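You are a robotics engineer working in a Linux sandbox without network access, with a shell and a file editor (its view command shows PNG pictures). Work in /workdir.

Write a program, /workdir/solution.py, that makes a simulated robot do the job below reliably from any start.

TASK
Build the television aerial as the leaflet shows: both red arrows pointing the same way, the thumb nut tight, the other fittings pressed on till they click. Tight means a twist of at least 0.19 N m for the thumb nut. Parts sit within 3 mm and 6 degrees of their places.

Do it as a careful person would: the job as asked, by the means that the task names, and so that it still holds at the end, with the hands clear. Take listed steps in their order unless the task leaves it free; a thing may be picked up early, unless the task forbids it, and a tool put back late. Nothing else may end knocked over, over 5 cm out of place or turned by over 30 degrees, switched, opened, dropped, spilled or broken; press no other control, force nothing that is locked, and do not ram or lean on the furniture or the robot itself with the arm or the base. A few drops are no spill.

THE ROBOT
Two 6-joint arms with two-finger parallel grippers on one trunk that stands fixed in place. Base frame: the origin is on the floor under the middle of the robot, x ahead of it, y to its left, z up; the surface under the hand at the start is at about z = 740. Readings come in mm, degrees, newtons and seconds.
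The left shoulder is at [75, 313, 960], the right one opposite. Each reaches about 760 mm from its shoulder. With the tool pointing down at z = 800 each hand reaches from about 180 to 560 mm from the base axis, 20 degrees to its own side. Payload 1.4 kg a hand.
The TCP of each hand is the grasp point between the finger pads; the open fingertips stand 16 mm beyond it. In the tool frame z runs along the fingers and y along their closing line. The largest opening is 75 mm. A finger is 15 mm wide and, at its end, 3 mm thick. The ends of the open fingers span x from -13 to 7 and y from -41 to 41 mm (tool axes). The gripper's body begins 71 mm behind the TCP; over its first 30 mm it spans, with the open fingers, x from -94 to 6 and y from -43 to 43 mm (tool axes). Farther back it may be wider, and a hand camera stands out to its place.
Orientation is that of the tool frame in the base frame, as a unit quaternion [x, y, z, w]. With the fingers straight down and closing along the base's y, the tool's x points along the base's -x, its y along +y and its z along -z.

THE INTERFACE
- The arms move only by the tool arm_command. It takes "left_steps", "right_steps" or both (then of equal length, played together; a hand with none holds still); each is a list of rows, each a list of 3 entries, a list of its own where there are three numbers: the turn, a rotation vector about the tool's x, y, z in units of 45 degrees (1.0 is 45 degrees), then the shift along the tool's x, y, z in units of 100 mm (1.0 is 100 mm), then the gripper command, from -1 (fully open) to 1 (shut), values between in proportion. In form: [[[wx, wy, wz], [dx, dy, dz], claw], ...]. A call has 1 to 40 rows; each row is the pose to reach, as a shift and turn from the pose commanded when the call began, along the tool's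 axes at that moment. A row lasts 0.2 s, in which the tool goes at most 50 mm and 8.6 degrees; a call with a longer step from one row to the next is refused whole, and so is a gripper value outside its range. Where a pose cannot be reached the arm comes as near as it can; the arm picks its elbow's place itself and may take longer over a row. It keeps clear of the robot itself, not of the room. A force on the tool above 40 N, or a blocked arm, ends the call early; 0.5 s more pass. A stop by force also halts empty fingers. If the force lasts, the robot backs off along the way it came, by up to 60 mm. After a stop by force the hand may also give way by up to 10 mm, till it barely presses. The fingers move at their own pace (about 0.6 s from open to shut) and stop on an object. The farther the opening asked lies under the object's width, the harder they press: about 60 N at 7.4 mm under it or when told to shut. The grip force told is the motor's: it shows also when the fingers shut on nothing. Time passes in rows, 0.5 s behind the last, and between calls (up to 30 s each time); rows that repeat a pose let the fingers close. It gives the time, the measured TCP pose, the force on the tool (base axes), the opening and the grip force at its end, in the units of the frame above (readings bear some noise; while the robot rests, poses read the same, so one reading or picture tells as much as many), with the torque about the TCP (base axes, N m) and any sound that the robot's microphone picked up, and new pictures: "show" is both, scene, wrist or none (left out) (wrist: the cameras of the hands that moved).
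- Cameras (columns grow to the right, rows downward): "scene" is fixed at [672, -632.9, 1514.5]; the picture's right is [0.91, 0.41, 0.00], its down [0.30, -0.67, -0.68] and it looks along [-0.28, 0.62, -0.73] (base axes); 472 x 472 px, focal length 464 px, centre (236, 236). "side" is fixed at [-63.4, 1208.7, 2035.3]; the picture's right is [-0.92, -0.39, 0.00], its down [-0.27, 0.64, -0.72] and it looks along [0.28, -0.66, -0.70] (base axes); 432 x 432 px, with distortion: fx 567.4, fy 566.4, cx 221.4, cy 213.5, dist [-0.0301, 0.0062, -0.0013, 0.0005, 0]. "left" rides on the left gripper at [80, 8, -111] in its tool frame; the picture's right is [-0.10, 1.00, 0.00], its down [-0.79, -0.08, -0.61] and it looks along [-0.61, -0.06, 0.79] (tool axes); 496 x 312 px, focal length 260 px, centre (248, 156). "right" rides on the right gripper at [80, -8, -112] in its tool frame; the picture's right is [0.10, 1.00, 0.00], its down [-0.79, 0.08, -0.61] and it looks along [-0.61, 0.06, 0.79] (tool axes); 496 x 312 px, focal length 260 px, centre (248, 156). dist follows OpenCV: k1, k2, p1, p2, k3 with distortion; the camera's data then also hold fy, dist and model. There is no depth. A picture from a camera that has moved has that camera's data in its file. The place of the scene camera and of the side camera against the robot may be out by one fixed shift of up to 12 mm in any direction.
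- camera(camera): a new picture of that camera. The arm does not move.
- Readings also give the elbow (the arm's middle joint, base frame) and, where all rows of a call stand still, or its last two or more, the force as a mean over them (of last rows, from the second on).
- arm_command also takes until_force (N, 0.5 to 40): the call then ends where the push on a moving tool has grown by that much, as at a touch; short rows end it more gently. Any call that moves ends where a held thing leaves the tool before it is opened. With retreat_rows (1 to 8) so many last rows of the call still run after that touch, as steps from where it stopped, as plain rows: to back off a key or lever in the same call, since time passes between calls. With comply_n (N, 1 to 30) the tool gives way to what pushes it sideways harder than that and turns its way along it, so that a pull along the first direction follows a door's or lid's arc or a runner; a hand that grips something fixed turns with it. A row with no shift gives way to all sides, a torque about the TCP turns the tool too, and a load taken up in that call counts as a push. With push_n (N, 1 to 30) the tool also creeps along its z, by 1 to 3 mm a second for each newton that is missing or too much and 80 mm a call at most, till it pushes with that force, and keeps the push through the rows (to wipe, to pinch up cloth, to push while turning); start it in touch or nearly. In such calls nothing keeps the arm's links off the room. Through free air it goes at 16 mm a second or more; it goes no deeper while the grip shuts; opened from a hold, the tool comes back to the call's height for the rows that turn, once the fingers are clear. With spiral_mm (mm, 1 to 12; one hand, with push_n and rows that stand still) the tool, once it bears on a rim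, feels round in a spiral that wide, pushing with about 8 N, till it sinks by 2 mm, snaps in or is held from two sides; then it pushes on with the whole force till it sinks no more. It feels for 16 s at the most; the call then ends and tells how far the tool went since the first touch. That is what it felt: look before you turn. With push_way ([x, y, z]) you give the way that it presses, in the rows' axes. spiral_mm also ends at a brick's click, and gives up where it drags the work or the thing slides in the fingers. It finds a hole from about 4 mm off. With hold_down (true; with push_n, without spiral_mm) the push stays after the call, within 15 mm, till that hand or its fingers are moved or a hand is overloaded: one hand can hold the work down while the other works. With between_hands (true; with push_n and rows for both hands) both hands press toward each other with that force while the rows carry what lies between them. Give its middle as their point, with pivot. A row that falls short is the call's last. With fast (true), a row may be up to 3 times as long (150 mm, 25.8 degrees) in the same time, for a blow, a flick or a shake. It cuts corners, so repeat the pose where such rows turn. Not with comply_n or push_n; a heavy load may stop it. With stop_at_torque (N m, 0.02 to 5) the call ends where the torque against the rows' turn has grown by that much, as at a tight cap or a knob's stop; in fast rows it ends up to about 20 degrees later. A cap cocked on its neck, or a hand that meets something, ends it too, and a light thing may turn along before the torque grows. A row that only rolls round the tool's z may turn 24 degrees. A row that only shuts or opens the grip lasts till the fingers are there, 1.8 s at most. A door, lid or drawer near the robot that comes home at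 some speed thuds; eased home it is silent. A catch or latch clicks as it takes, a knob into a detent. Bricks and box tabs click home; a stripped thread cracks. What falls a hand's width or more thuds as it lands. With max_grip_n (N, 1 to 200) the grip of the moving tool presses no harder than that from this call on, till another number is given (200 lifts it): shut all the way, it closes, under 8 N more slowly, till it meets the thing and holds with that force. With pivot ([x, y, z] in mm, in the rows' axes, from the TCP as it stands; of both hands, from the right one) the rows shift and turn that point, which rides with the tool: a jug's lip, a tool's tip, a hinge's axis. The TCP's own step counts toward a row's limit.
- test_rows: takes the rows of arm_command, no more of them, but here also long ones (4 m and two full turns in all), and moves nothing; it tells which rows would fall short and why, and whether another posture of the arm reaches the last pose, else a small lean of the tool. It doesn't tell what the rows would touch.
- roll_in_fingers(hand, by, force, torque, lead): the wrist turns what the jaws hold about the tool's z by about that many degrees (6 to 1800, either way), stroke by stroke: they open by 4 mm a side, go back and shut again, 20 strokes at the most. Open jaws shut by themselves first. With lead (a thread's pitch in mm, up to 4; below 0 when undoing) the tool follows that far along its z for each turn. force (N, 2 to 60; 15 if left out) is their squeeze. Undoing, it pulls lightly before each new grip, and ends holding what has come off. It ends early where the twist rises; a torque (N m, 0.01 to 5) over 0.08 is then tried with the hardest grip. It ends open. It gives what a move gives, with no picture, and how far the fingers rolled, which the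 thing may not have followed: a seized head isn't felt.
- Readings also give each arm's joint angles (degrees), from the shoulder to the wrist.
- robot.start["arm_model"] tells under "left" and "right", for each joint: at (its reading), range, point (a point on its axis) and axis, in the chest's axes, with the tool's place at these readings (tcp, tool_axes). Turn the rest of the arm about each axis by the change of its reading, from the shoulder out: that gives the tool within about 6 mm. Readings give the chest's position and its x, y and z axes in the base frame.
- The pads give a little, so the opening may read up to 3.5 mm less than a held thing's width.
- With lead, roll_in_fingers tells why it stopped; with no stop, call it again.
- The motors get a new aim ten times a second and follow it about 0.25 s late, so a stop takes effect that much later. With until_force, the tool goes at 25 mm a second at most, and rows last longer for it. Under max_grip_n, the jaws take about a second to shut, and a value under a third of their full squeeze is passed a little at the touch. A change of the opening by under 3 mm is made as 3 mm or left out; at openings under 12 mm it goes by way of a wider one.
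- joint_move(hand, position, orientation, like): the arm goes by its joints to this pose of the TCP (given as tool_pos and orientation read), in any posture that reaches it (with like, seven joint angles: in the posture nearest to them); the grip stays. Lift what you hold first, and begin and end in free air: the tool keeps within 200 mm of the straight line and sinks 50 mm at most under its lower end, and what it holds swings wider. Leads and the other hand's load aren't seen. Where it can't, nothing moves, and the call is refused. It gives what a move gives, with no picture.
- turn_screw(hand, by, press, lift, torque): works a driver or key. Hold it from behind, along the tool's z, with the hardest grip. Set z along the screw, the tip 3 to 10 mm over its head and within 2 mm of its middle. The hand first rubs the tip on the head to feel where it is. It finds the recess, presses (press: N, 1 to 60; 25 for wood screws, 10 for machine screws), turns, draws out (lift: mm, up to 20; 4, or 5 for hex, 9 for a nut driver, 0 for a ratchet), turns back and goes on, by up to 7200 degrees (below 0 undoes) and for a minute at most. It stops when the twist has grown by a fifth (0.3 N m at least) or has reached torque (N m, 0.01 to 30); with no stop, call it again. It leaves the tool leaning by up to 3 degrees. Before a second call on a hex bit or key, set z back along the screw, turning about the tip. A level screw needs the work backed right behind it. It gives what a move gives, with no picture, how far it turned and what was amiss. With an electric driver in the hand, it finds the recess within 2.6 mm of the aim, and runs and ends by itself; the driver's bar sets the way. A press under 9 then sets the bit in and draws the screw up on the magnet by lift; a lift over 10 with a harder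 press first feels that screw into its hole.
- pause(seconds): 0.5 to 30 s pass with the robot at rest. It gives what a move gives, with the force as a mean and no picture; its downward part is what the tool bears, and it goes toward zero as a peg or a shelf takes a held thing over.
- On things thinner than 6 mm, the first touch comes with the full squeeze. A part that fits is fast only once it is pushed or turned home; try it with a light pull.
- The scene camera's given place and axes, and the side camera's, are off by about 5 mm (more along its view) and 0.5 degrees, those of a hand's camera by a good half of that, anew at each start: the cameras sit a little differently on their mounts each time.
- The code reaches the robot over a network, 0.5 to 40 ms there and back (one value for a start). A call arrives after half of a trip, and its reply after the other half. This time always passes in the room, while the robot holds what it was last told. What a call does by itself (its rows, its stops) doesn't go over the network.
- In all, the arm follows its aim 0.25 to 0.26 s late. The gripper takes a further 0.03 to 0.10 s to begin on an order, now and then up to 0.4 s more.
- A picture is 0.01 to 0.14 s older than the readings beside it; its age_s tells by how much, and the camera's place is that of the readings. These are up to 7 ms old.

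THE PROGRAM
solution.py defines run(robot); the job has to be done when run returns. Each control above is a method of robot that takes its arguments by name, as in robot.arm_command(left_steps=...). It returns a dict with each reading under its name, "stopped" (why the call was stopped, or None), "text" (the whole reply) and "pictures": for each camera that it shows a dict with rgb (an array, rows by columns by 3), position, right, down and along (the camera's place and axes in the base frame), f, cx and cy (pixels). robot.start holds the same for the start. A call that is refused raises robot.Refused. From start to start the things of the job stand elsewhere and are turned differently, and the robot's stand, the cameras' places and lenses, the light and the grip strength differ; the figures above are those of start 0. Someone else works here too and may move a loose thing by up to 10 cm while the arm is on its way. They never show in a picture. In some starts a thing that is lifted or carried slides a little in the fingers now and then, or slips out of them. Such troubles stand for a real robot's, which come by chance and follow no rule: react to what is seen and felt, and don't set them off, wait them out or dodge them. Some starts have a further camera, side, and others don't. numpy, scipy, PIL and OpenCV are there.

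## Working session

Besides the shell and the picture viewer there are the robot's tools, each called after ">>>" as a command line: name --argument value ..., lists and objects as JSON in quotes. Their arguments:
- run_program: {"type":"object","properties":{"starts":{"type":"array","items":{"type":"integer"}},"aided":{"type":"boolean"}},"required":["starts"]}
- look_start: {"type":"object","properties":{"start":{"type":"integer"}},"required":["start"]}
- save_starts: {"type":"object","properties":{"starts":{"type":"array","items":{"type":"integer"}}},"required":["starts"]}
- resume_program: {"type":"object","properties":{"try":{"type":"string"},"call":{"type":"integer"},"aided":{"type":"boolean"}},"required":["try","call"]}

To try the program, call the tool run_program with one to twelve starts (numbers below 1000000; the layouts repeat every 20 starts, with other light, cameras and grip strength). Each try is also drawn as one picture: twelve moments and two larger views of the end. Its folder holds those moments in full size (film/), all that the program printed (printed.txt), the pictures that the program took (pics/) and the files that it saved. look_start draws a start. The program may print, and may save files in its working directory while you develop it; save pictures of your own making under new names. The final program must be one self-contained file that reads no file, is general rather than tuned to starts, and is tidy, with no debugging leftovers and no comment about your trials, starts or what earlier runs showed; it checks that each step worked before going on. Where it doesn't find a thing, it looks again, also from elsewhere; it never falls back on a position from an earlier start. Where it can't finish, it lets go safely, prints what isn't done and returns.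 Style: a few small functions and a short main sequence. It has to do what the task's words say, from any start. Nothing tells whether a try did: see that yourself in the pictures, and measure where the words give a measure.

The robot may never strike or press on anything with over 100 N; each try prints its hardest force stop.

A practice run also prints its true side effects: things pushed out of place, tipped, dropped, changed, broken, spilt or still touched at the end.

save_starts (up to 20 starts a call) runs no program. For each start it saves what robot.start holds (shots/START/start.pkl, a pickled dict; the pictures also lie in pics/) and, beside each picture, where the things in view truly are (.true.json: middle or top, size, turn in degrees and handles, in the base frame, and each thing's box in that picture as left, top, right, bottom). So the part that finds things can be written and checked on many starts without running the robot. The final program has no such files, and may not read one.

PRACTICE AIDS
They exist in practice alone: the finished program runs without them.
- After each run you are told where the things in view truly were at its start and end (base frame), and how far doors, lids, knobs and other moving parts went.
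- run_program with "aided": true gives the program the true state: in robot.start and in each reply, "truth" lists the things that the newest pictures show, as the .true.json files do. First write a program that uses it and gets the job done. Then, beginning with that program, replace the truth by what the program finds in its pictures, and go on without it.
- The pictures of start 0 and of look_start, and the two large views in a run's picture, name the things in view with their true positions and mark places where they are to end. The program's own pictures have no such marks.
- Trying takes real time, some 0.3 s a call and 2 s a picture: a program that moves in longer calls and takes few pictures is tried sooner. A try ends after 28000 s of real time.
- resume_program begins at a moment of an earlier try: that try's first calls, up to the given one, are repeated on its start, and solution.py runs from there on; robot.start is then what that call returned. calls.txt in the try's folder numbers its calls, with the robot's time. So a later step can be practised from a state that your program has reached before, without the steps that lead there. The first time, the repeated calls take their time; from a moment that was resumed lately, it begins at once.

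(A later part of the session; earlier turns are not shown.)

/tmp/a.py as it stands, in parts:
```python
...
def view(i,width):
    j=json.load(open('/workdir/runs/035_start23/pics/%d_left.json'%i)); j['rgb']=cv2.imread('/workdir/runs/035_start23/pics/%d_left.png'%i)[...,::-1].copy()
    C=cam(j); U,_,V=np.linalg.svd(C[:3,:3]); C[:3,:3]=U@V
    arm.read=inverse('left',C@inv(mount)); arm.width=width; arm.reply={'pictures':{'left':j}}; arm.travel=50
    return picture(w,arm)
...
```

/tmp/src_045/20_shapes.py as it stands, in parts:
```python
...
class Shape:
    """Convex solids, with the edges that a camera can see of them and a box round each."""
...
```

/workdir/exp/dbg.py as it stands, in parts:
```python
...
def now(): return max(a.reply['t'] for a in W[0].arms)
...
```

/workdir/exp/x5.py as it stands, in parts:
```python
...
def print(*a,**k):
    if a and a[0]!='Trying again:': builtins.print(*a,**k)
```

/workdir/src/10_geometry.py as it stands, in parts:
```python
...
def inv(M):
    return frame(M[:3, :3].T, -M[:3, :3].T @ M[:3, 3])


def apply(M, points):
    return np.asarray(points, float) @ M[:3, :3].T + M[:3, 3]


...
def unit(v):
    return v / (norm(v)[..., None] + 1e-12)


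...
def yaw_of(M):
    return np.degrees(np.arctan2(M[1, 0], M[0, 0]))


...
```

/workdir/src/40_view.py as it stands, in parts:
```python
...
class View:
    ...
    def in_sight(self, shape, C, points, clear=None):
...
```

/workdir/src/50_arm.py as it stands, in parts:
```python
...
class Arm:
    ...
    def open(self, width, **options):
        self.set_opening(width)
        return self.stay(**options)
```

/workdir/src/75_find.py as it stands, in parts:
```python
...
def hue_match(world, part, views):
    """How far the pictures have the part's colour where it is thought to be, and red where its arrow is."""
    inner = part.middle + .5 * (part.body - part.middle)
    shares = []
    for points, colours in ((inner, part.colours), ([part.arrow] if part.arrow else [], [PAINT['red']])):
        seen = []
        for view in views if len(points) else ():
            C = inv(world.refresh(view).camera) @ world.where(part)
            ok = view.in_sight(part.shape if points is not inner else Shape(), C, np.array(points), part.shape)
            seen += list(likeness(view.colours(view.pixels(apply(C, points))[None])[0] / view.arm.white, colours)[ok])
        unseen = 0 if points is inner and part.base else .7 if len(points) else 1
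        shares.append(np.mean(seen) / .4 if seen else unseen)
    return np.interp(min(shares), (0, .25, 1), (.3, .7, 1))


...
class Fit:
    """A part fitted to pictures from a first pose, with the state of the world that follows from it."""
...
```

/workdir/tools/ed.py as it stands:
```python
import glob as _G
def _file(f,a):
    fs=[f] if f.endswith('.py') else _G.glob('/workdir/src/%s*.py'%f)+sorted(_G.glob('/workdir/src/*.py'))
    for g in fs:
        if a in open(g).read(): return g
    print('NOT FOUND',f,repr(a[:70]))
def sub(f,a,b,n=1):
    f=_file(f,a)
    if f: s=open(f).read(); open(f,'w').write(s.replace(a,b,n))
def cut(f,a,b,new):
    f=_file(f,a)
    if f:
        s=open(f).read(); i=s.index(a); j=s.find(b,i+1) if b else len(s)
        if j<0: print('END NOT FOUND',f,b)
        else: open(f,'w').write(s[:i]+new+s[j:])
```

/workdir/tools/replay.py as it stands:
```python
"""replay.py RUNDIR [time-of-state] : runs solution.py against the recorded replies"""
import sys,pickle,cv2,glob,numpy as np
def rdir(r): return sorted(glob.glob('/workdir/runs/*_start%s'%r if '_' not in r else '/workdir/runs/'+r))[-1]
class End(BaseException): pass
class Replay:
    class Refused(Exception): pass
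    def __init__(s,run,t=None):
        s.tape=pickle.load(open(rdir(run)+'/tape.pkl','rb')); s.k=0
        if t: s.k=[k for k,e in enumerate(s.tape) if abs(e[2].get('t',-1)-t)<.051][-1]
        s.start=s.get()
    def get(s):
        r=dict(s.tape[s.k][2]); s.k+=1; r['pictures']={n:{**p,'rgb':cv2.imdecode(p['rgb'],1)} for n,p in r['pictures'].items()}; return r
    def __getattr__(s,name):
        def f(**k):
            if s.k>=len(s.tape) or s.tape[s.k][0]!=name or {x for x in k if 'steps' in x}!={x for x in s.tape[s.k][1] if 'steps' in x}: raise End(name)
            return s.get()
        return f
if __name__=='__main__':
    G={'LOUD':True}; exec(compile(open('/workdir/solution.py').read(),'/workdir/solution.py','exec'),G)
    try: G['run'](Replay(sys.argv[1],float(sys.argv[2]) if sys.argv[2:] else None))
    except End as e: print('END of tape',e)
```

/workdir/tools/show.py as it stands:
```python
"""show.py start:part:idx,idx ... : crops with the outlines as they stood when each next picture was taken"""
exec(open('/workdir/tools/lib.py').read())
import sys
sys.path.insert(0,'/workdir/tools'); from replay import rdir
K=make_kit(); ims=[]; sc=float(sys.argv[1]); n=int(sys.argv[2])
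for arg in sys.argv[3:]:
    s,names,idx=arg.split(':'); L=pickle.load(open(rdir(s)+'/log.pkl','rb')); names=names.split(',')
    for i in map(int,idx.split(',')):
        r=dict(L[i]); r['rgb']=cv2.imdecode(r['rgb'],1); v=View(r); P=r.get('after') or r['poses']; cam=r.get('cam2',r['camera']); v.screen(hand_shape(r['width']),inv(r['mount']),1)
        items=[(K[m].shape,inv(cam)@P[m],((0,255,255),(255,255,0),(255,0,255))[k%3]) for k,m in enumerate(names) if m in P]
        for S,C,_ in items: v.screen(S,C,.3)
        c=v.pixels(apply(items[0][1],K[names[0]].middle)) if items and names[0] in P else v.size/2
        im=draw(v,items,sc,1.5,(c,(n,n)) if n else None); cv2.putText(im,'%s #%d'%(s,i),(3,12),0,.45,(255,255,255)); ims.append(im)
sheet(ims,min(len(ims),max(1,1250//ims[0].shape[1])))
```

```bash
cd /workdir; cat > exp/x9.py <<'EOF'
_F=Fit.__init__
def _fi(self,world,part,views,pose,sigmas):
    _F(self,world,part,views,pose,sigmas); d=lambda M:'(%d %d %d y%d r%d)'%(*apply(M,part.middle),yaw_of(M),np.degrees(np.arctan2(M[2,1],M[2,2])))
    if now()>260: print('      fit',len(views),d(pose),d(self.pose),'q%.2f m%.2f'%(self.quality,self.merit),sigmas)
Fit.__init__=_fi
EOF
./mk dbg r1 x10 x9; timeout 100 python tools/replay.py 070_start120 2>&1 | awk '/has slipped/{f=1} f' | head -75 | cut -c1-110 | awk '/examine/||/fit [23]/' ; python tools/show.py 1.25 0 070_start120:boom:5,6,9,10
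```

```text
      fit 2 (379 191 760 y0 r-140) (374 190 763 y0 r-139) q0.42 m0.79 (4, 3, 10, 6)
      fit 2 (390 191 750 y-178 r-90) (394 191 750 y-179 r-89) q0.24 m-1.25 (4, 0.25, 0.3, 3)
      fit 2 (390 191 750 y1 r90) (399 191 751 y0 r89) q0.25 m-1.17 (4, 0.25, 0.3, 3)
      fit 2 (390 170 751 y-178 r180) (388 170 751 y-178 r179) q0.50 m1.46 (4, 0.25, 0.3, 3)
      fit 2 (390 170 751 y1 r180) (387 171 751 y1 r-179) q0.49 m1.45 (4, 0.25, 0.3, 3)
      fit 2 (385 201 751 y1 r138) (385 192 752 y0 r138) q0.57 m2.42 (4, 0.25, 0.3, 3)
      fit 2 (384 202 751 y-178 r-138) (385 192 752 y-179 r-138) q0.57 m2.40 (4, 0.25, 0.3, 3)
      fit 2 (389 191 750 y-178 r90) (396 191 751 y-179 r90) q0.18 m-2.42 (4, 0.25, 0.3, 3)
      fit 2 (385 192 753 y0 r138) (380 190 756 y0 r147) q0.47 m1.27 (4, 3, 10, 6)
      fit 2 (385 192 753 y0 r116) (368 192 756 y0 r142) q0.68 m3.57 (4, 3, 10, 6)
      fit 2 (385 192 753 y0 r160) (380 191 756 y0 r147) q0.46 m1.19 (4, 3, 10, 6)
      fit 2 (385 192 753 y-179 r-138) (379 190 756 y179 r-147) q0.46 m1.22 (4, 3, 10, 6)
      fit 2 (385 192 753 y-179 r-160) (380 191 756 y179 r-147) q0.47 m1.24 (4, 3, 10, 6)
      fit 2 (385 192 753 y-179 r-116) (391 190 755 y179 r-87) q0.15 m-2.02 (4, 3, 10, 6)
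      fit 2 (388 170 753 y-178 r179) (393 188 759 y-178 r-169) q0.30 m-0.46 (4, 3, 10, 6)
      fit 2 (388 170 753 y-178 r157) (382 186 757 y179 r140) q0.38 m0.27 (4, 3, 10, 6)
      fit 2 (388 170 753 y-178 r-158) (377 185 766 y179 r-175) q0.34 m-0.06 (4, 3, 10, 6)
      fit 2 (368 192 756 y179 r-142) (370 191 758 y179 r-147) q0.40 m0.57 (4, 3, 10, 6)
 277.9 examine True boom(369 191 755 y-1 t142) T(403 189 751 y0 t90 z740) #6 q0.68 lead1.49 odds0.0 n2
      fit 2 (401 189 751 y0 r138) (402 188 752 y0 r139) q0.54 m2.18 (4, 0.25, 0.3, 3)
      fit 2 (400 189 751 y-1 r138) (401 188 751 y0 r138) q0.54 m2.20 (4, 0.25, 0.3, 3)
      fit 2 (398 188 751 y-1 r180) (385 187 751 y0 r-179) q0.47 m1.41 (4, 0.25, 0.3, 3)
      fit 2 (398 188 751 y178 r180) (401 187 751 y179 r179) q0.46 m1.27 (4, 0.25, 0.3, 3)
      fit 2 (396 189 751 y179 r-138) (395 188 751 y179 r-138) q0.51 m1.81 (4, 0.25, 0.3, 3)
      fit 2 (395 178 751 y179 r138) (390 190 751 y179 r137) q0.35 m-0.02 (4, 0.25, 0.3, 3)
```

View /workdir/v/a.png

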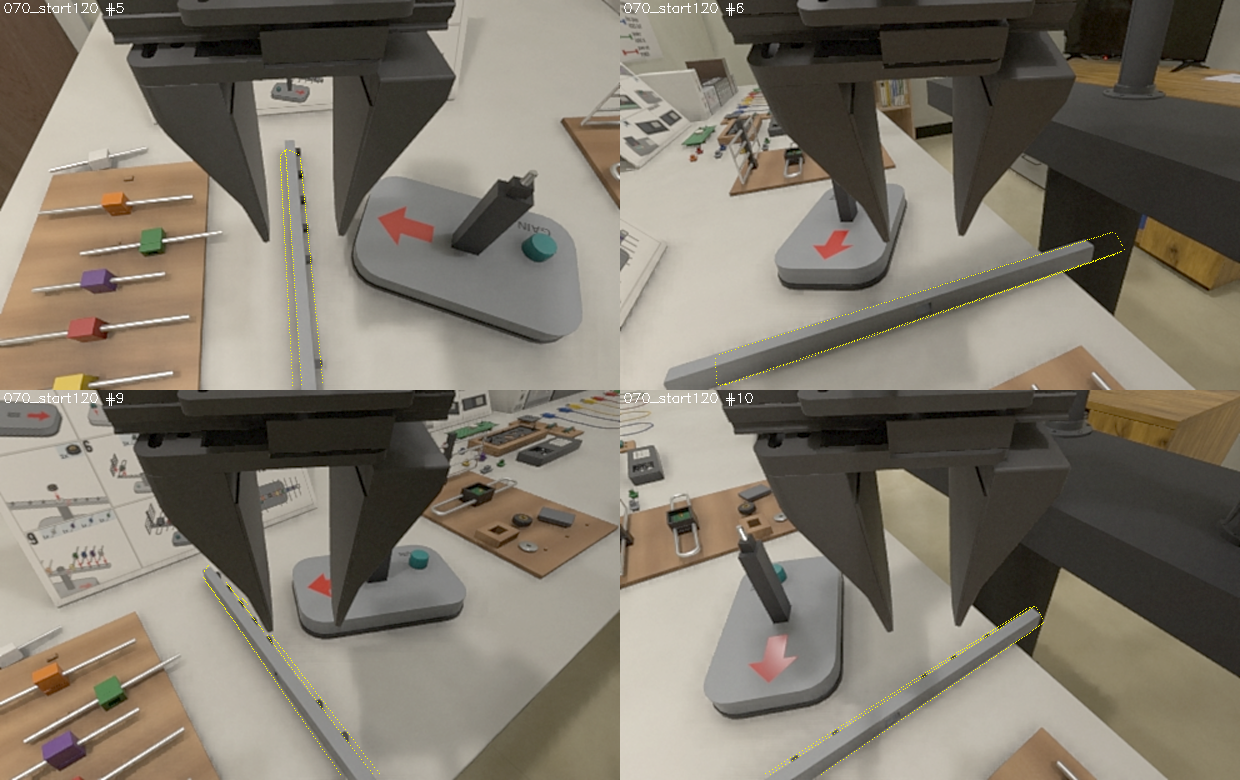

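```bash
cd /workdir; cat > /tmp/e.py <<'EOF'
exec(open('/workdir/tools/ed.py').read())
sub('75','''            ok = view.in_sight(part.shape if points is not inner else Shape(), C, np.array(points), part.shape)
''','''            ok = view.in_sight(part.shape if points is not inner else Shape(), C, np.array(points), part.shape)
            ok &= points is inner or unit(inv(C)[:3, 3] - part.arrow)[2] > .25
''')
EOF
python /tmp/e.py; ./mk dbg r1 x10 x9; timeout 100 python tools/replay.py 070_start120 2>&1 | awk '/has slipped/{f=1} f' | head -45 | cut -c1-110 | awk '/examine/||/fit [123]/' | head -36; ./mk dbg r1 x10
```

```text
      fit 1 (408 192 751 y-179 r138) (406 192 751 y-179 r137) q0.58 m1.77 (4, 0.25, 0.3, 3)
      fit 1 (412 192 751 y0 r-138) (406 192 751 y0 r-137) q0.58 m1.71 (4, 0.25, 0.3, 3)
      fit 1 (408 192 751 y0 r-138) (406 192 751 y0 r-137) q0.58 m1.76 (4, 0.25, 0.3, 3)
      fit 1 (412 192 751 y-179 r138) (405 192 751 y-179 r137) q0.58 m1.78 (4, 0.25, 0.3, 3)
      fit 1 (411 195 751 y0 r180) (407 195 751 y0 r179) q0.40 m0.39 (4, 0.25, 0.3, 3)
      fit 1 (412 194 751 y0 r180) (408 195 751 y0 r179) q0.40 m0.45 (4, 0.25, 0.3, 3)
      fit 1 (410 191 750 y-179 r90) (400 190 750 y179 r91) q0.59 m2.51 (4, 0.25, 0.3, 3)
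      fit 1 (412 193 751 y-179 r180) (406 193 751 y-179 r-179) q0.38 m0.30 (4, 0.25, 0.3, 3)
      fit 1 (412 195 751 y179 r180) (407 195 751 y179 r-179) q0.40 m0.44 (4, 0.25, 0.3, 3)
      fit 1 (412 190 750 y0 r-90) (404 190 750 y0 r-91) q0.57 m2.26 (4, 0.25, 0.3, 3)
      fit 1 (409 191 750 y0 r-90) (404 190 750 y0 r-91) q0.55 m2.15 (4, 0.25, 0.3, 3)
      fit 1 (417 191 750 y-179 r90) (404 190 750 y179 r91) q0.58 m2.42 (4, 0.25, 0.3, 3)
      fit 1 (400 190 752 y179 r91) (396 192 758 y179 r87) q0.53 m1.71 (4, 3, 10, 6)
      fit 1 (400 190 752 y179 r69) (397 193 760 y179 r91) q0.58 m1.91 (4, 3, 10, 6)
      fit 1 (400 190 752 y179 r113) (402 188 760 y179 r108) q0.56 m1.66 (4, 3, 10, 6)
      fit 1 (404 190 752 y179 r91) (400 191 759 y179 r91) q0.53 m1.75 (4, 3, 10, 6)
      fit 1 (404 190 752 y179 r69) (398 193 759 y179 r91) q0.57 m1.86 (4, 3, 10, 6)
      fit 1 (404 190 752 y179 r113) (402 188 760 y179 r109) q0.56 m1.66 (4, 3, 10, 6)
      fit 1 (404 190 752 y0 r-91) (399 192 758 y0 r-87) q0.51 m1.56 (4, 3, 10, 6)
      fit 1 (404 190 752 y0 r-113) (404 188 760 y0 r-110) q0.55 m1.57 (4, 3, 10, 6)
      fit 1 (404 190 752 y0 r-69) (398 193 759 y0 r-93) q0.62 m2.63 (4, 3, 10, 6)
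      fit 1 (400 190 750 y0 r-91) (398 190 750 y0 r-92) q0.59 m2.51 (4, 0.25, 0.3, 3)
      fit 1 (398 190 750 y0 r-92) (400 190 751 y0 r-92) q0.50 m1.31 (4, 0.25, 0.3, 3)
      fit 1 (402 191 750 y0 r90) (400 191 750 y0 r89) q0.68 m2.84 (4, 0.25, 0.3, 3)
      fit 1 (400 191 750 y0 r90) (400 191 750 y0 r89) q0.68 m2.84 (4, 0.25, 0.3, 3)
      fit 1 (403 192 750 y0 r-90) (399 191 750 y0 r-89) q0.52 m1.47 (4, 0.25, 0.3, 3)
      fit 1 (399 191 750 y0 r-90) (399 191 750 y0 r-89) q0.50 m1.36 (4, 0.25, 0.3, 3)
      fit 1 (404 191 750 y-179 r-90) (400 191 750 y179 r-89) q0.63 m2.35 (4, 0.25, 0.3, 3)
      fit 1 (397 190 750 y-179 r-90) (394 191 750 y179 r-89) q0.65 m2.51 (4, 0.25, 0.3, 3)
      fit 1 (402 191 750 y-179 r90) (399 191 750 y179 r89) q0.53 m1.54 (4, 0.25, 0.3, 3)
      fit 1 (404 191 750 y-179 r90) (400 191 750 y179 r89) q0.53 m1.51 (4, 0.25, 0.3, 3)
      fit 1 (400 191 750 y179 r-89) (400 191 750 y179 r-89) q0.63 m2.37 (4, 0.25, 0.3, 3)
      fit 2 (400 191 750 y0 r89) (399 191 751 y0 r89) q0.73 m4.40 (4, 0.25, 0.3, 3)
      fit 2 (390 191 750 y1 r90) (398 191 751 y0 r89) q0.73 m4.40 (4, 0.25, 0.3, 3)
      fit 2 (390 191 750 y-178 r-90) (394 191 750 y-179 r-89) q0.70 m4.02 (4, 0.25, 0.3, 3)
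      fit 2 (393 201 751 y-177 r-138) (394 192 752 y-179 r-138) q0.58 m2.55 (4, 0.25, 0.3, 3)
```

```bash
cd /workdir && ./mk && wc solution.py && python3 -c "import ast;ast.parse(open('solution.py').read());print('ok')" && grep -n -i -E "debug|open\(|pickle|truth|trial|start [0-9]" solution.py | head -20
```

```text
  2495  15980 119488 solution.py
ok
881:    def open(self, width, **options):
1858:        arm.open(0)
1860:        arm.open(opening)
1914:    arm.open(opening)
2064:            arm.open(0)
2227:    arm.open(opening)
2368:        arm.open(opening)
2377:        arm.open(0)
2421:            arm.open(max(arm.width + 8, 30))
```

```bash
cd /workdir && mkdir -p exp/bak && cp -r src exp/bak/src_069 && cp solution.py exp/bak/solution_069.py && tail -60 solution.py
```

```text
def recover(world, part, trouble):
    """Gets ready to go on after a mishap."""
    if part.leg:
        part.failures.append(part.leg)
    lost, held = getattr(trouble, 'part', None), any(arm.load for arm in world.arms)
    if lost is part and part.holder and not held:
        world.forget(part)
    withdraw(world)
    if lost not in (None, part) or part.base is None:
        world.jostle(0, 0)
        if lost and lost.holder:
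            world.loosen(lost, spread(.7, .7, .7, 1, 1, 3))
        locate(world, world.parts['foot'])
    elif held:
        put_aside(world, part)


def persist(world, part, action):
    """Repeats an action on a part till it tells that it is done, and tries again where something goes wrong."""
    trouble, deadline = None, world.time() + 1500
    for _ in range(20):
        if world.time() > deadline:
            break
        try:
            if trouble:
                recover(world, part, trouble)
            trouble = None
            if action(world, part):
                part.fitted = True
                return
        except Trouble as mishap:
            print('Trying again:', mishap)
            trouble = mishap
    raise Trouble('the %s could not be put in place' % part.name)


def stand_clear(world):
    """Puts down what is still held and takes both hands away."""
    for arm in world.arms:
        try:
            withdraw(world)
            if arm.load:
                put_aside(world, arm.load)
            go(world, arm, rest(arm.hand))
        except (Trouble, world.robot.Refused) as trouble:
            print('While standing clear:', trouble)


def run(robot):
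    world = World(robot)
    try:
        survey(world)
        for name in ORDER:
            persist(world, world.parts[name], move)
            if name == 'mast':
                persist(world, world.parts['foot'], bring_foot)
        print('The aerial is built.')
    except (Trouble, robot.Refused) as trouble:
        print('Stopped: %s. Not done: %s.' % (trouble, ', '.join(name for name in ORDER if not world.parts[name].fitted)))
    stand_clear(world)
```

>>> run_program --starts '[140,141,142,143,144,145,146,147,148,149]'

```text
start 140: the program ran to its end; ended at 2613 s after 711 calls; force stops 0; side effects: ae yellow on the floor; picture: runs/071_start140/film.png
truly, at the start (base frame, mm): aerial foot middle [468.0, -45.0, 759.0], turned -29.0 degrees; aerial boom middle [320.0, 57.0, 749.0], turned -90.0 degrees; thick washer middle [374.0, -211.0, 750.0], turned -1.0 degrees; aerial mast middle [418.0, -199.0, 815.0], turned -92.0 degrees; gain knob middle [352.0, -394.0, 753.0], turned -172.0 degrees; thumb nut middle [415.0, -264.0, 755.0], turned -33.0 degrees; reflector grid middle [589.0, -286.0, 797.0], turned -2.0 degrees; loop dipole middle [509.0, -283.0, 760.0], turned -2.0 degrees; dipole lid middle [389.0, -318.0, 754.0], turned 106.0 degrees; director rod middle [396.0, 374.0, 760.0], turned 2.0 degrees; director rod middle [522.0, 379.0, 760.0], turned 2.0 degrees; director rod middle [354.0, 372.0, 760.0], turned 2.0 degrees; director rod middle [476.0, 336.0, 755.0], turned 4.0 degrees; director rod middle [312.0, 371.0, 760.0], turned 2.0 degrees; director rod middle [438.0, 376.0, 760.0], turned 2.0 degrees; director rod middle [595.0, 420.0, 751.0], turned 5.0 degrees
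truly, at the end (base frame, mm): aerial foot middle [448.0, 19.0, 759.0], turned 64.0 degrees; aerial boom middle [450.0, 22.0, 868.0], turned 64.0 degrees; thick washer middle [449.0, 19.0, 873.0], turned 32.0 degrees; aerial mast middle [448.0, 19.0, 815.0], turned 64.0 degrees; gain knob middle [435.0, -43.0, 776.0], turned -116.0 degrees; thumb nut middle [448.0, 19.0, 882.0], turned -22.0 degrees; reflector grid middle [370.0, -140.0, 919.0], turned 64.0 degrees; loop dipole middle [392.0, -95.0, 882.0], turned 64.0 degrees; dipole lid middle [392.0, -95.0, 897.0], turned -116.0 degrees; director rod middle [412.0, -54.0, 882.0], turned -116.0 degrees; director rod middle [428.0, -22.0, 882.0], turned -116.0 degrees; director rod middle [93.0, 381.0, 7.0], turned -105.0 degrees; director rod middle [476.0, 336.0, 755.0], turned 4.0 degrees; director rod middle [312.0, 371.0, 760.0], turned 2.0 degrees; director rod middle [438.0, 376.0, 760.0], turned 2.0 degrees; director rod middle [595.0, 420.0, 751.0], turned 5.0 degrees
Trying again: the yellow has slipped
Trying again: the yellow was not found
Trying again: the yellow was not found
Trying again: the yellow was not found
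Trying again: the yellow was not found
Trying again: the yellow was not found
Trying again: the yellow was not found
Stopped: the yellow could not be put in place. Not done: yellow, green, blue, purple, white.

start 141: the program ran to its end; ended at 1462 s after 700 calls; force stops 0; side effects: none; picture: runs/071_start141/film.png
truly, at the start (base frame, mm): aerial foot middle [505.0, 102.0, 759.0], turned 85.0 degrees; aerial boom middle [358.0, 111.0, 749.0], turned -83.0 degrees; thick washer middle [379.0, -173.0, 750.0], turned 90.0 degrees; aerial mast middle [439.0, -143.0, 815.0], turned -90.0 degrees; gain knob middle [369.0, -130.0, 756.0], turned -44.0 degrees; thumb nut middle [379.0, -233.0, 755.0], turned 90.0 degrees; reflector grid middle [614.0, -224.0, 797.0], turned 0.0 degrees; loop dipole middle [534.0, -224.0, 760.0], turned 0.0 degrees; dipole lid middle [449.0, -263.0, 754.0], turned 0.0 degrees; director rod middle [449.0, 437.0, 755.0], turned 180.0 degrees; director rod middle [573.0, 455.0, 760.0], turned 0.0 degrees; director rod middle [405.0, 456.0, 760.0], turned 0.0 degrees; director rod middle [531.0, 455.0, 760.0], turned 0.0 degrees; director rod middle [363.0, 456.0, 760.0], turned 0.0 degrees; director rod middle [489.0, 456.0, 760.0], turned 0.0 degrees; director rod middle [653.0, 455.0, 748.0], turned -50.0 degrees
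truly, at the end (base frame, mm): aerial foot middle [491.0, 23.0, 759.0], turned 79.0 degrees; aerial boom middle [491.0, 26.0, 868.0], turned 78.0 degrees; thick washer middle [491.0, 23.0, 873.0], turned 17.0 degrees; aerial mast middle [491.0, 23.0, 815.0], turned -101.0 degrees; gain knob middle [493.0, -41.0, 776.0], turned -99.0 degrees; thumb nut middle [491.0, 23.0, 882.0], turned 96.0 degrees; reflector grid middle [454.0, -151.0, 919.0], turned 78.0 degrees; loop dipole middle [464.0, -102.0, 882.0], turned -103.0 degrees; dipole lid middle [464.0, -102.0, 897.0], turned 77.0 degrees; director rod middle [474.0, -57.0, 882.0], turned 79.0 degrees; director rod middle [481.0, -22.0, 882.0], turned -102.0 degrees; director rod middle [500.0, 68.0, 882.0], turned -102.0 degrees; director rod middle [507.0, 102.0, 882.0], turned -102.0 degrees; director rod middle [514.0, 136.0, 882.0], turned -102.0 degrees; director rod middle [522.0, 171.0, 882.0], turned -102.0 degrees; director rod middle [529.0, 205.0, 882.0], turned 78.0 degrees
Trying again: the mast isn't home
Trying again: the green has slipped
The aerial is built.

start 142: the program ran to its end; ended at 1227 s after 551 calls; force stops 0; side effects: none; picture: runs/071_start142/film.png
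truly, at the start (base frame, mm): aerial foot middle [509.0, 52.0, 759.0], turned -76.0 degrees; aerial boom middle [321.0, 117.0, 749.0], turned -91.0 degrees; thick washer middle [336.0, -275.0, 750.0], turned 162.0 degrees; aerial mast middle [385.0, -140.0, 815.0], turned -91.0 degrees; gain knob middle [423.0, -345.0, 748.0], turned -151.0 degrees; thumb nut middle [369.0, -201.0, 755.0], turned -33.0 degrees; reflector grid middle [559.0, -222.0, 797.0], turned -1.0 degrees; loop dipole middle [479.0, -221.0, 760.0], turned -1.0 degrees; dipole lid middle [393.0, -260.0, 754.0], turned -1.0 degrees; director rod middle [401.0, 425.0, 760.0], turned 2.0 degrees; director rod middle [527.0, 428.0, 760.0], turned 2.0 degrees; director rod middle [359.0, 423.0, 760.0], turned 2.0 degrees; director rod middle [480.0, 442.0, 755.0], turned 24.0 degrees; director rod middle [317.0, 422.0, 760.0], turned 2.0 degrees; director rod middle [443.0, 426.0, 760.0], turned 2.0 degrees; director rod middle [574.0, 381.0, 755.0], turned 166.0 degrees
truly, at the end (base frame, mm): aerial foot middle [441.0, 81.0, 759.0], turned 68.0 degrees; aerial boom middle [442.0, 84.0, 867.0], turned 66.0 degrees; thick washer middle [441.0, 80.0, 872.0], turned 179.0 degrees; aerial mast middle [441.0, 81.0, 815.0], turned 68.0 degrees; gain knob middle [432.0, 18.0, 776.0], turned -114.0 degrees; thumb nut middle [441.0, 81.0, 882.0], turned -51.0 degrees; reflector grid middle [368.0, -82.0, 919.0], turned 65.0 degrees; loop dipole middle [388.0, -36.0, 882.0], turned -114.0 degrees; dipole lid middle [388.0, -36.0, 897.0], turned 66.0 degrees; director rod middle [407.0, 6.0, 882.0], turned -114.0 degrees; director rod middle [422.0, 39.0, 882.0], turned -114.0 degrees; director rod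 middle [460.0, 123.0, 882.0], turned -114.0 degrees; director rod middle [474.0, 155.0, 882.0], turned -114.0 degrees; director rod middle [489.0, 187.0, 882.0], turned -114.0 degrees; director rod middle [503.0, 218.0, 882.0], turned -114.0 degrees; director rod middle [517.0, 250.0, 882.0], turned 66.0 degrees
Trying again: the nut isn't where it was
The aerial is built.

start 143: the program ran to its end; ended at 1262 s after 559 calls; force stops 0; side effects: none; picture: runs/071_start143/film.png
truly, at the start (base frame, mm): aerial foot middle [379.0, -1.0, 759.0], turned 125.0 degrees; aerial boom middle [214.0, -3.0, 749.0], turned -93.0 degrees; thick washer middle [220.0, -278.0, 750.0], turned 90.0 degrees; aerial mast middle [280.0, -248.0, 815.0], turned -90.0 degrees; gain knob middle [324.0, -226.0, 756.0], turned 103.0 degrees; thumb nut middle [220.0, -338.0, 755.0], turned 90.0 degrees; reflector grid middle [455.0, -328.0, 797.0], turned 0.0 degrees; loop dipole middle [375.0, -328.0, 760.0], turned 0.0 degrees; dipole lid middle [314.0, -319.0, 754.0], turned 106.0 degrees; director rod middle [297.0, 343.0, 760.0], turned -6.0 degrees; director rod middle [422.0, 330.0, 760.0], turned -6.0 degrees; director rod middle [257.0, 300.0, 755.0], turned 170.0 degrees; director rod middle [380.0, 334.0, 760.0], turned -6.0 degrees; director rod middle [213.0, 351.0, 760.0], turned -6.0 degrees; director rod middle [339.0, 338.0, 760.0], turned -6.0 degrees; director rod middle [464.0, 325.0, 760.0], turned -6.0 degrees
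truly, at the end (base frame, mm): aerial foot middle [363.0, -9.0, 759.0], turned 54.0 degrees; aerial boom middle [365.0, -7.0, 867.0], turned 51.0 degrees; thick washer middle [362.0, -9.0, 872.0], turned -132.0 degrees; aerial mast middle [363.0, -9.0, 815.0], turned 55.0 degrees; gain knob middle [339.0, -68.0, 776.0], turned 38.0 degrees; thumb nut middle [363.0, -9.0, 882.0], turned -78.0 degrees; reflector grid middle [252.0, -149.0, 919.0], turned 52.0 degrees; loop dipole middle [283.0, -110.0, 882.0], turned 52.0 degrees; dipole lid middle [283.0, -110.0, 897.0], turned -128.0 degrees; director rod middle [312.0, -74.0, 882.0], turned -128.0 degrees; director rod middle [334.0, -45.0, 882.0], turned 52.0 degrees; director rod middle [391.0, 26.0, 882.0], turned 51.0 degrees; director rod middle [413.0, 54.0, 882.0], turned -128.0 degrees; director rod middle [435.0, 81.0, 882.0], turned -129.0 degrees; director rod middle [457.0, 109.0, 882.0], turned -129.0 degrees; director rod middle [479.0, 136.0, 882.0], turned -128.0 degrees
The aerial is built.

start 144: the program ran to its end; ended at 1500 s after 657 calls; force stops 0; side effects: none; picture: runs/071_start144/film.png
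truly, at the start (base frame, mm): aerial foot middle [387.0, 46.0, 759.0], turned -133.0 degrees; aerial boom middle [222.0, 107.0, 749.0], turned -89.0 degrees; thick washer middle [220.0, -178.0, 750.0], turned 90.0 degrees; aerial mast middle [280.0, -148.0, 815.0], turned -90.0 degrees; gain knob middle [208.0, -356.0, 748.0], turned -52.0 degrees; thumb nut middle [220.0, -238.0, 755.0], turned 90.0 degrees; reflector grid middle [455.0, -228.0, 797.0], turned 0.0 degrees; loop dipole middle [375.0, -228.0, 760.0], turned 0.0 degrees; dipole lid middle [322.0, -190.0, 754.0], turned 177.0 degrees; director rod middle [306.0, 474.0, 755.0], turned 6.0 degrees; director rod middle [426.0, 413.0, 760.0], turned -2.0 degrees; director rod middle [263.0, 461.0, 755.0], turned 173.0 degrees; director rod middle [374.0, 401.0, 755.0], turned -6.0 degrees; director rod middle [216.0, 422.0, 760.0], turned -2.0 degrees; director rod middle [342.0, 417.0, 760.0], turned -2.0 degrees; director rod middle [500.0, 420.0, 747.0], turned 14.0 degrees
truly, at the end (base frame, mm): aerial foot middle [366.0, 78.0, 759.0], turned 43.0 degrees; aerial boom middle [368.0, 80.0, 868.0], turned 42.0 degrees; thick washer middle [366.0, 78.0, 873.0], turned -124.0 degrees; aerial mast middle [366.0, 78.0, 815.0], turned 42.0 degrees; gain knob middle [330.0, 25.0, 776.0], turned -53.0 degrees; thumb nut middle [366.0, 78.0, 882.0], turned 161.0 degrees; reflector grid middle [234.0, -41.0, 919.0], turned 42.0 degrees; loop dipole middle [271.0, -8.0, 882.0], turned 42.0 degrees; dipole lid middle [271.0, -8.0, 897.0], turned -138.0 degrees; director rod middle [305.0, 23.0, 882.0], turned 42.0 degrees; director rod middle [331.0, 47.0, 882.0], turned -138.0 degrees; director rod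 middle [400.0, 109.0, 882.0], turned 42.0 degrees; director rod middle [426.0, 133.0, 882.0], turned -138.0 degrees; director rod middle [451.0, 156.0, 882.0], turned -139.0 degrees; director rod middle [477.0, 180.0, 882.0], turned -137.0 degrees; director rod middle [503.0, 203.0, 882.0], turned -138.0 degrees
Trying again: the lid isn't home
The aerial is built.

start 145: the program ran to its end; ended at 1200 s after 575 calls; force stops 0; side effects: none; picture: runs/071_start145/film.png
truly, at the start (base frame, mm): aerial foot middle [456.0, -41.0, 759.0], turned -52.0 degrees; aerial boom middle [267.0, 8.0, 749.0], turned -87.0 degrees; thick washer middle [334.0, -392.0, 750.0], turned 133.0 degrees; aerial mast middle [330.0, -248.0, 815.0], turned -90.0 degrees; gain knob middle [254.0, -211.0, 753.0], turned -2.0 degrees; thumb nut middle [270.0, -338.0, 755.0], turned 90.0 degrees; reflector grid middle [505.0, -328.0, 797.0], turned 0.0 degrees; loop dipole middle [420.0, -296.0, 760.0], turned 165.0 degrees; dipole lid middle [325.0, -322.0, 754.0], turned 171.0 degrees; director rod middle [355.0, 327.0, 760.0], turned -5.0 degrees; director rod middle [480.0, 316.0, 760.0], turned -5.0 degrees; director rod middle [313.0, 331.0, 760.0], turned -5.0 degrees; director rod middle [438.0, 320.0, 760.0], turned -5.0 degrees; director rod middle [232.0, 367.0, 747.0], turned -3.0 degrees; director rod middle [396.0, 323.0, 760.0], turned -5.0 degrees; director rod middle [540.0, 338.0, 755.0], turned -5.0 degrees
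truly, at the end (base frame, mm): aerial foot middle [413.0, -12.0, 759.0], turned 65.0 degrees; aerial boom middle [414.0, -9.0, 868.0], turned 64.0 degrees; thick washer middle [413.0, -12.0, 873.0], turned 62.0 degrees; aerial mast middle [413.0, -12.0, 815.0], turned 65.0 degrees; gain knob middle [401.0, -74.0, 776.0], turned -9.0 degrees; thumb nut middle [413.0, -12.0, 882.0], turned 117.0 degrees; reflector grid middle [336.0, -172.0, 919.0], turned -115.0 degrees; loop dipole middle [358.0, -127.0, 882.0], turned 64.0 degrees; dipole lid middle [358.0, -127.0, 897.0], turned -116.0 degrees; director rod middle [378.0, -86.0, 882.0], turned -115.0 degrees; director rod middle [393.0, -53.0, 882.0], turned 65.0 degrees; director rod middle [433.0, 30.0, 882.0], turned -116.0 degrees; director rod middle [448.0, 61.0, 882.0], turned -116.0 degrees; director rod middle [463.0, 93.0, 882.0], turned -115.0 degrees; director rod middle [478.0, 124.0, 882.0], turned -115.0 degrees; director rod middle [493.0, 156.0, 882.0], turned 66.0 degrees
Trying again: the white has slipped
The aerial is built.

start 146: the program ran to its end; ended at 1245 s after 544 calls; force stops 0; side effects: none; picture: runs/071_start146/film.png
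truly, at the start (base frame, mm): aerial foot middle [452.0, 180.0, 759.0], turned 176.0 degrees; aerial boom middle [264.0, 116.0, 749.0], turned -86.0 degrees; thick washer middle [286.0, -168.0, 750.0], turned 89.0 degrees; aerial mast middle [346.0, -139.0, 815.0], turned -91.0 degrees; gain knob middle [340.0, -351.0, 752.0], turned 90.0 degrees; thumb nut middle [284.0, -228.0, 755.0], turned 89.0 degrees; reflector grid middle [520.0, -223.0, 797.0], turned -1.0 degrees; loop dipole middle [440.0, -221.0, 760.0], turned -1.0 degrees; dipole lid middle [376.0, -234.0, 754.0], turned -124.0 degrees; director rod middle [335.0, 429.0, 760.0], turned 1.0 degrees; director rod middle [461.0, 432.0, 760.0], turned 1.0 degrees; director rod middle [293.0, 428.0, 760.0], turned 1.0 degrees; director rod middle [419.0, 431.0, 760.0], turned 1.0 degrees; director rod middle [251.0, 427.0, 760.0], turned 1.0 degrees; director rod middle [377.0, 430.0, 760.0], turned 1.0 degrees; director rod middle [535.0, 502.0, 751.0], turned -27.0 degrees
truly, at the end (base frame, mm): aerial foot middle [394.0, 76.0, 759.0], turned 66.0 degrees; aerial boom middle [395.0, 78.0, 867.0], turned 63.0 degrees; thick washer middle [394.0, 76.0, 872.0], turned -38.0 degrees; aerial mast middle [394.0, 76.0, 815.0], turned 66.0 degrees; gain knob middle [382.0, 13.0, 776.0], turned -90.0 degrees; thumb nut middle [393.0, 76.0, 882.0], turned 107.0 degrees; reflector grid middle [312.0, -82.0, 919.0], turned 62.0 degrees; loop dipole middle [335.0, -38.0, 882.0], turned -117.0 degrees; dipole lid middle [335.0, -38.0, 897.0], turned -117.0 degrees; director rod middle [356.0, 3.0, 882.0], turned -117.0 degrees; director rod middle [372.0, 35.0, 882.0], turned -117.0 degrees; director rod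 middle [415.0, 116.0, 882.0], turned -118.0 degrees; director rod middle [431.0, 148.0, 882.0], turned -117.0 degrees; director rod middle [447.0, 179.0, 882.0], turned -117.0 degrees; director rod middle [463.0, 210.0, 882.0], turned -117.0 degrees; director rod middle [479.0, 241.0, 882.0], turned 62.0 degrees
The aerial is built.

start 147: the program ran to its end; ended at 1609 s after 726 calls; force stops 0; side effects: none; picture: runs/071_start147/film.png
truly, at the start (base frame, mm): aerial foot middle [487.0, 31.0, 759.0], turned 67.0 degrees; aerial boom middle [321.0, -43.0, 749.0], turned -89.0 degrees; thick washer middle [345.0, -400.0, 750.0], turned 76.0 degrees; aerial mast middle [380.0, -298.0, 815.0], turned -90.0 degrees; gain knob middle [270.0, -463.0, 752.0], turned 94.0 degrees; thumb nut middle [409.0, -346.0, 755.0], turned -14.0 degrees; reflector grid middle [555.0, -378.0, 797.0], turned 0.0 degrees; loop dipole middle [467.0, -420.0, 760.0], turned 176.0 degrees; dipole lid middle [397.0, -442.0, 754.0], turned 10.0 degrees; director rod middle [394.0, 297.0, 760.0], turned -8.0 degrees; director rod middle [519.0, 280.0, 760.0], turned -8.0 degrees; director rod middle [362.0, 349.0, 755.0], turned 178.0 degrees; director rod middle [477.0, 286.0, 760.0], turned -8.0 degrees; director rod middle [289.0, 334.0, 753.0], turned 172.0 degrees; director rod middle [435.0, 291.0, 760.0], turned -8.0 degrees; director rod middle [611.0, 360.0, 747.0], turned -141.0 degrees
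truly, at the end (base frame, mm): aerial foot middle [433.0, 25.0, 759.0], turned 103.0 degrees; aerial boom middle [433.0, 28.0, 867.0], turned 100.0 degrees; thick washer middle [433.0, 26.0, 872.0], turned -114.0 degrees; aerial mast middle [433.0, 25.0, 815.0], turned -77.0 degrees; gain knob middle [462.0, -32.0, 776.0], turned 85.0 degrees; thumb nut middle [434.0, 25.0, 882.0], turned -23.0 degrees; reflector grid middle [463.0, -150.0, 919.0], turned 100.0 degrees; loop dipole middle [455.0, -101.0, 882.0], turned -81.0 degrees; dipole lid middle [455.0, -101.0, 897.0], turned 99.0 degrees; director rod middle [447.0, -56.0, 882.0], turned -80.0 degrees; director rod middle [441.0, -20.0, 882.0], turned -81.0 degrees; director rod middle [426.0, 71.0, 882.0], turned 100.0 degrees; director rod middle [420.0, 105.0, 882.0], turned -80.0 degrees; director rod middle [414.0, 140.0, 882.0], turned 99.0 degrees; director rod middle [408.0, 174.0, 882.0], turned -81.0 degrees; director rod middle [402.0, 209.0, 882.0], turned 100.0 degrees
Trying again: the boom has slipped
Trying again: the nut has slipped
Trying again: the yellow isn't where it was
The aerial is built.

start 148: the program ran to its end; ended at 1562 s after 721 calls; force stops 0; side effects: none; picture: runs/071_start148/film.png
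truly, at the start (base frame, mm): aerial foot middle [359.0, 86.0, 759.0], turned 57.0 degrees; aerial boom middle [209.0, 40.0, 749.0], turned 87.0 degrees; thick washer middle [276.0, -338.0, 750.0], turned 105.0 degrees; aerial mast middle [280.0, -198.0, 815.0], turned -90.0 degrees; gain knob middle [181.0, -364.0, 752.0], turned -156.0 degrees; thumb nut middle [220.0, -288.0, 755.0], turned 90.0 degrees; reflector grid middle [455.0, -278.0, 797.0], turned 0.0 degrees; loop dipole middle [375.0, -278.0, 760.0], turned 0.0 degrees; dipole lid middle [311.0, -267.0, 754.0], turned -135.0 degrees; director rod middle [273.0, 350.0, 760.0], turned 2.0 degrees; director rod middle [399.0, 355.0, 760.0], turned 2.0 degrees; director rod middle [231.0, 349.0, 760.0], turned 2.0 degrees; director rod middle [357.0, 353.0, 760.0], turned 2.0 degrees; director rod middle [189.0, 347.0, 760.0], turned 2.0 degrees; director rod middle [315.0, 352.0, 760.0], turned 2.0 degrees; director rod middle [469.0, 405.0, 751.0], turned 2.0 degrees
truly, at the end (base frame, mm): aerial foot middle [310.0, 57.0, 759.0], turned 91.0 degrees; aerial boom middle [309.0, 59.0, 868.0], turned 91.0 degrees; thick washer middle [309.0, 56.0, 873.0], turned -164.0 degrees; aerial mast middle [310.0, 56.0, 815.0], turned 91.0 degrees; gain knob middle [326.0, -5.0, 776.0], turned 49.0 degrees; thumb nut middle [310.0, 56.0, 882.0], turned -33.0 degrees; reflector grid middle [313.0, -122.0, 919.0], turned -89.0 degrees; loop dipole middle [312.0, -72.0, 882.0], turned -89.0 degrees; dipole lid middle [312.0, -72.0, 897.0], turned -88.0 degrees; director rod middle [311.0, -26.0, 882.0], turned 91.0 degrees; director rod middle [310.0, 10.0, 882.0], turned -89.0 degrees; director rod middle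 [309.0, 102.0, 882.0], turned -89.0 degrees; director rod middle [308.0, 137.0, 882.0], turned -89.0 degrees; director rod middle [307.0, 172.0, 882.0], turned 92.0 degrees; director rod middle [307.0, 207.0, 882.0], turned 91.0 degrees; director rod middle [306.0, 242.0, 882.0], turned 90.0 degrees
Trying again: the red doesn't go in
The aerial is built.

start 149: the program ran to its end; ended at 1453 s after 642 calls; force stops 0; side effects: none; picture: runs/071_start149/film.png
truly, at the start (base frame, mm): aerial foot middle [389.0, 62.0, 759.0], turned 48.0 degrees; aerial boom middle [223.0, 26.0, 749.0], turned -94.0 degrees; thick washer middle [315.0, -284.0, 750.0], turned 101.0 degrees; aerial mast middle [288.0, -243.0, 815.0], turned -89.0 degrees; gain knob middle [197.0, -447.0, 748.0], turned 7.0 degrees; thumb nut middle [255.0, -306.0, 755.0], turned 127.0 degrees; reflector grid middle [464.0, -321.0, 797.0], turned 1.0 degrees; loop dipole middle [384.0, -322.0, 760.0], turned 1.0 degrees; dipole lid middle [307.0, -386.0, 754.0], turned 107.0 degrees; director rod middle [296.0, 341.0, 760.0], turned -3.0 degrees; director rod middle [491.0, 325.0, 752.0], turned -4.0 degrees; director rod middle [255.0, 343.0, 760.0], turned -3.0 degrees; director rod middle [380.0, 337.0, 760.0], turned -3.0 degrees; director rod middle [206.0, 383.0, 755.0], turned 44.0 degrees; director rod middle [425.0, 353.0, 755.0], turned 169.0 degrees; director rod middle [464.0, 332.0, 760.0], turned -3.0 degrees
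truly, at the end (base frame, mm): aerial foot middle [354.0, -17.0, 759.0], turned 55.0 degrees; aerial boom middle [355.0, -14.0, 868.0], turned 55.0 degrees; thick washer middle [354.0, -17.0, 873.0], turned -100.0 degrees; aerial mast middle [354.0, -17.0, 815.0], turned -125.0 degrees; gain knob middle [331.0, -76.0, 776.0], turned 19.0 degrees; thumb nut middle [354.0, -17.0, 882.0], turned 94.0 degrees; reflector grid middle [252.0, -163.0, 919.0], turned 55.0 degrees; loop dipole middle [280.0, -122.0, 882.0], turned 55.0 degrees; dipole lid middle [280.0, -122.0, 897.0], turned -125.0 degrees; director rod middle [306.0, -84.0, 882.0], turned -125.0 degrees; director rod middle [327.0, -54.0, 882.0], turned -124.0 degrees; director rod middle [380.0, 21.0, 882.0], turned -124.0 degrees; director rod middle [400.0, 50.0, 882.0], turned -124.0 degrees; director rod middle [420.0, 79.0, 882.0], turned -124.0 degrees; director rod middle [440.0, 107.0, 882.0], turned 55.0 degrees; director rod middle [460.0, 136.0, 882.0], turned -125.0 degrees
The aerial is built.
```

```bash
cd /workdir && ls runs/071_start140 && cat runs/071_start140/printed.txt && grep -n "" runs/071_start140/calls.txt | sed -n '380,470p' | cut -c1-220
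```

```text
calls.txt
film
film.png
pics
printed.txt
solution.py
Trying again: the yellow has slipped
Trying again: the yellow was not found
Trying again: the yellow was not found
Trying again: the yellow was not found
Trying again: the yellow was not found
Trying again: the yellow was not found
Trying again: the yellow was not found
Stopped: the yellow could not be put in place. Not done: yellow, green, blue, purple, white.
380:380 825.8 s arm_command
381:381 827.1 s arm_command
382:382 828.5 s arm_command
383:383 829.5 s arm_command
384:384 831.4 s arm_command
385:385 836.7 s arm_command
386:386 843.4 s arm_command
387:387 844.8 s arm_command
388:388 846.1 s arm_command
389:389 847.6 s arm_command
390:390 848.6 s arm_command
391:391 849.9 s arm_command
392:392 851.1 s arm_command
393:393 858.1 s arm_command
394:394 859.9 s arm_command
395:395 861.3 s arm_command
396:396 862.3 s arm_command
397:397 863.2 s arm_command
398:398 864.2 s arm_command
399:399 866.9 s arm_command
400:400 867.9 s arm_command
401:401 869.2 s arm_command
402:402 870.6 s arm_command
403:403 872.0 s arm_command
404:404 873.3 s arm_command
405:405 874.7 s arm_command
406:406 876.0 s arm_command
407:407 878.0 s arm_command
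408:408 883.1 s arm_command
409:409 890.0 s arm_command
410:410 895.1 s arm_command
411:411 896.5 s arm_command
412:412 897.8 s arm_command
413:413 899.3 s arm_command
414:414 900.3 s arm_command
415:415 901.6 s arm_command
416:416 902.8 s arm_command
417:417 906.1 s arm_command
418:418 907.5 s arm_command
419:419 908.8 s arm_command
420:420 909.8 s arm_command
421:421 911.1 s arm_command
422:422 912.6 s arm_command
423:423 921.5 s arm_command
424:424 929.4 s arm_command
425:425 936.9 s arm_command
426:426 943.6 s arm_command
427:427 951.0 s arm_command
428:428 958.4 s arm_command
429:429 965.3 s arm_command
430:430 971.4 s arm_command
431:431 978.0 s arm_command
432:432 985.5 s arm_command
433:433 991.4 s arm_command
434:434 998.3 s arm_command
435:435 1004.6 s arm_command
436:436 1011.9 s arm_command
437:437 1015.8 s arm_command
438:438 1022.8 s arm_command
439:439 1029.3 s arm_command
440:440 1036.5 s arm_command
441:441 1045.2 s arm_command
442:442 1051.1 s arm_command
443:443 1058.5 s arm_command
444:444 1066.2 s arm_command
445:445 1072.1 s arm_command
446:446 1079.1 s arm_command
447:447 1085.9 s arm_command
448:448 1091.4 s arm_command
449:449 1097.3 s arm_command
450:450 1103.3 s arm_command
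451:451 1110.1 s arm_command
452:452 1116.3 s arm_command
453:453 1123.8 s arm_command
454:454 1129.4 s arm_command
455:455 1135.6 s arm_command
456:456 1142.5 s arm_command
457:457 1150.6 s arm_command
458:458 1155.0 s arm_command
459:459 1161.5 s arm_command
460:460 1168.9 s arm_command
461:461 1179.3 s arm_command
462:462 1184.6 s arm_command
463:463 1192.5 s arm_command
464:464 1198.2 s arm_command
465:465 1205.9 s arm_command
466:466 1211.8 s arm_command
467:467 1218.3 s arm_command
468:468 1224.5 s arm_command
469:469 1232.0 s arm_command
470:470 1237.8 s arm_command
```

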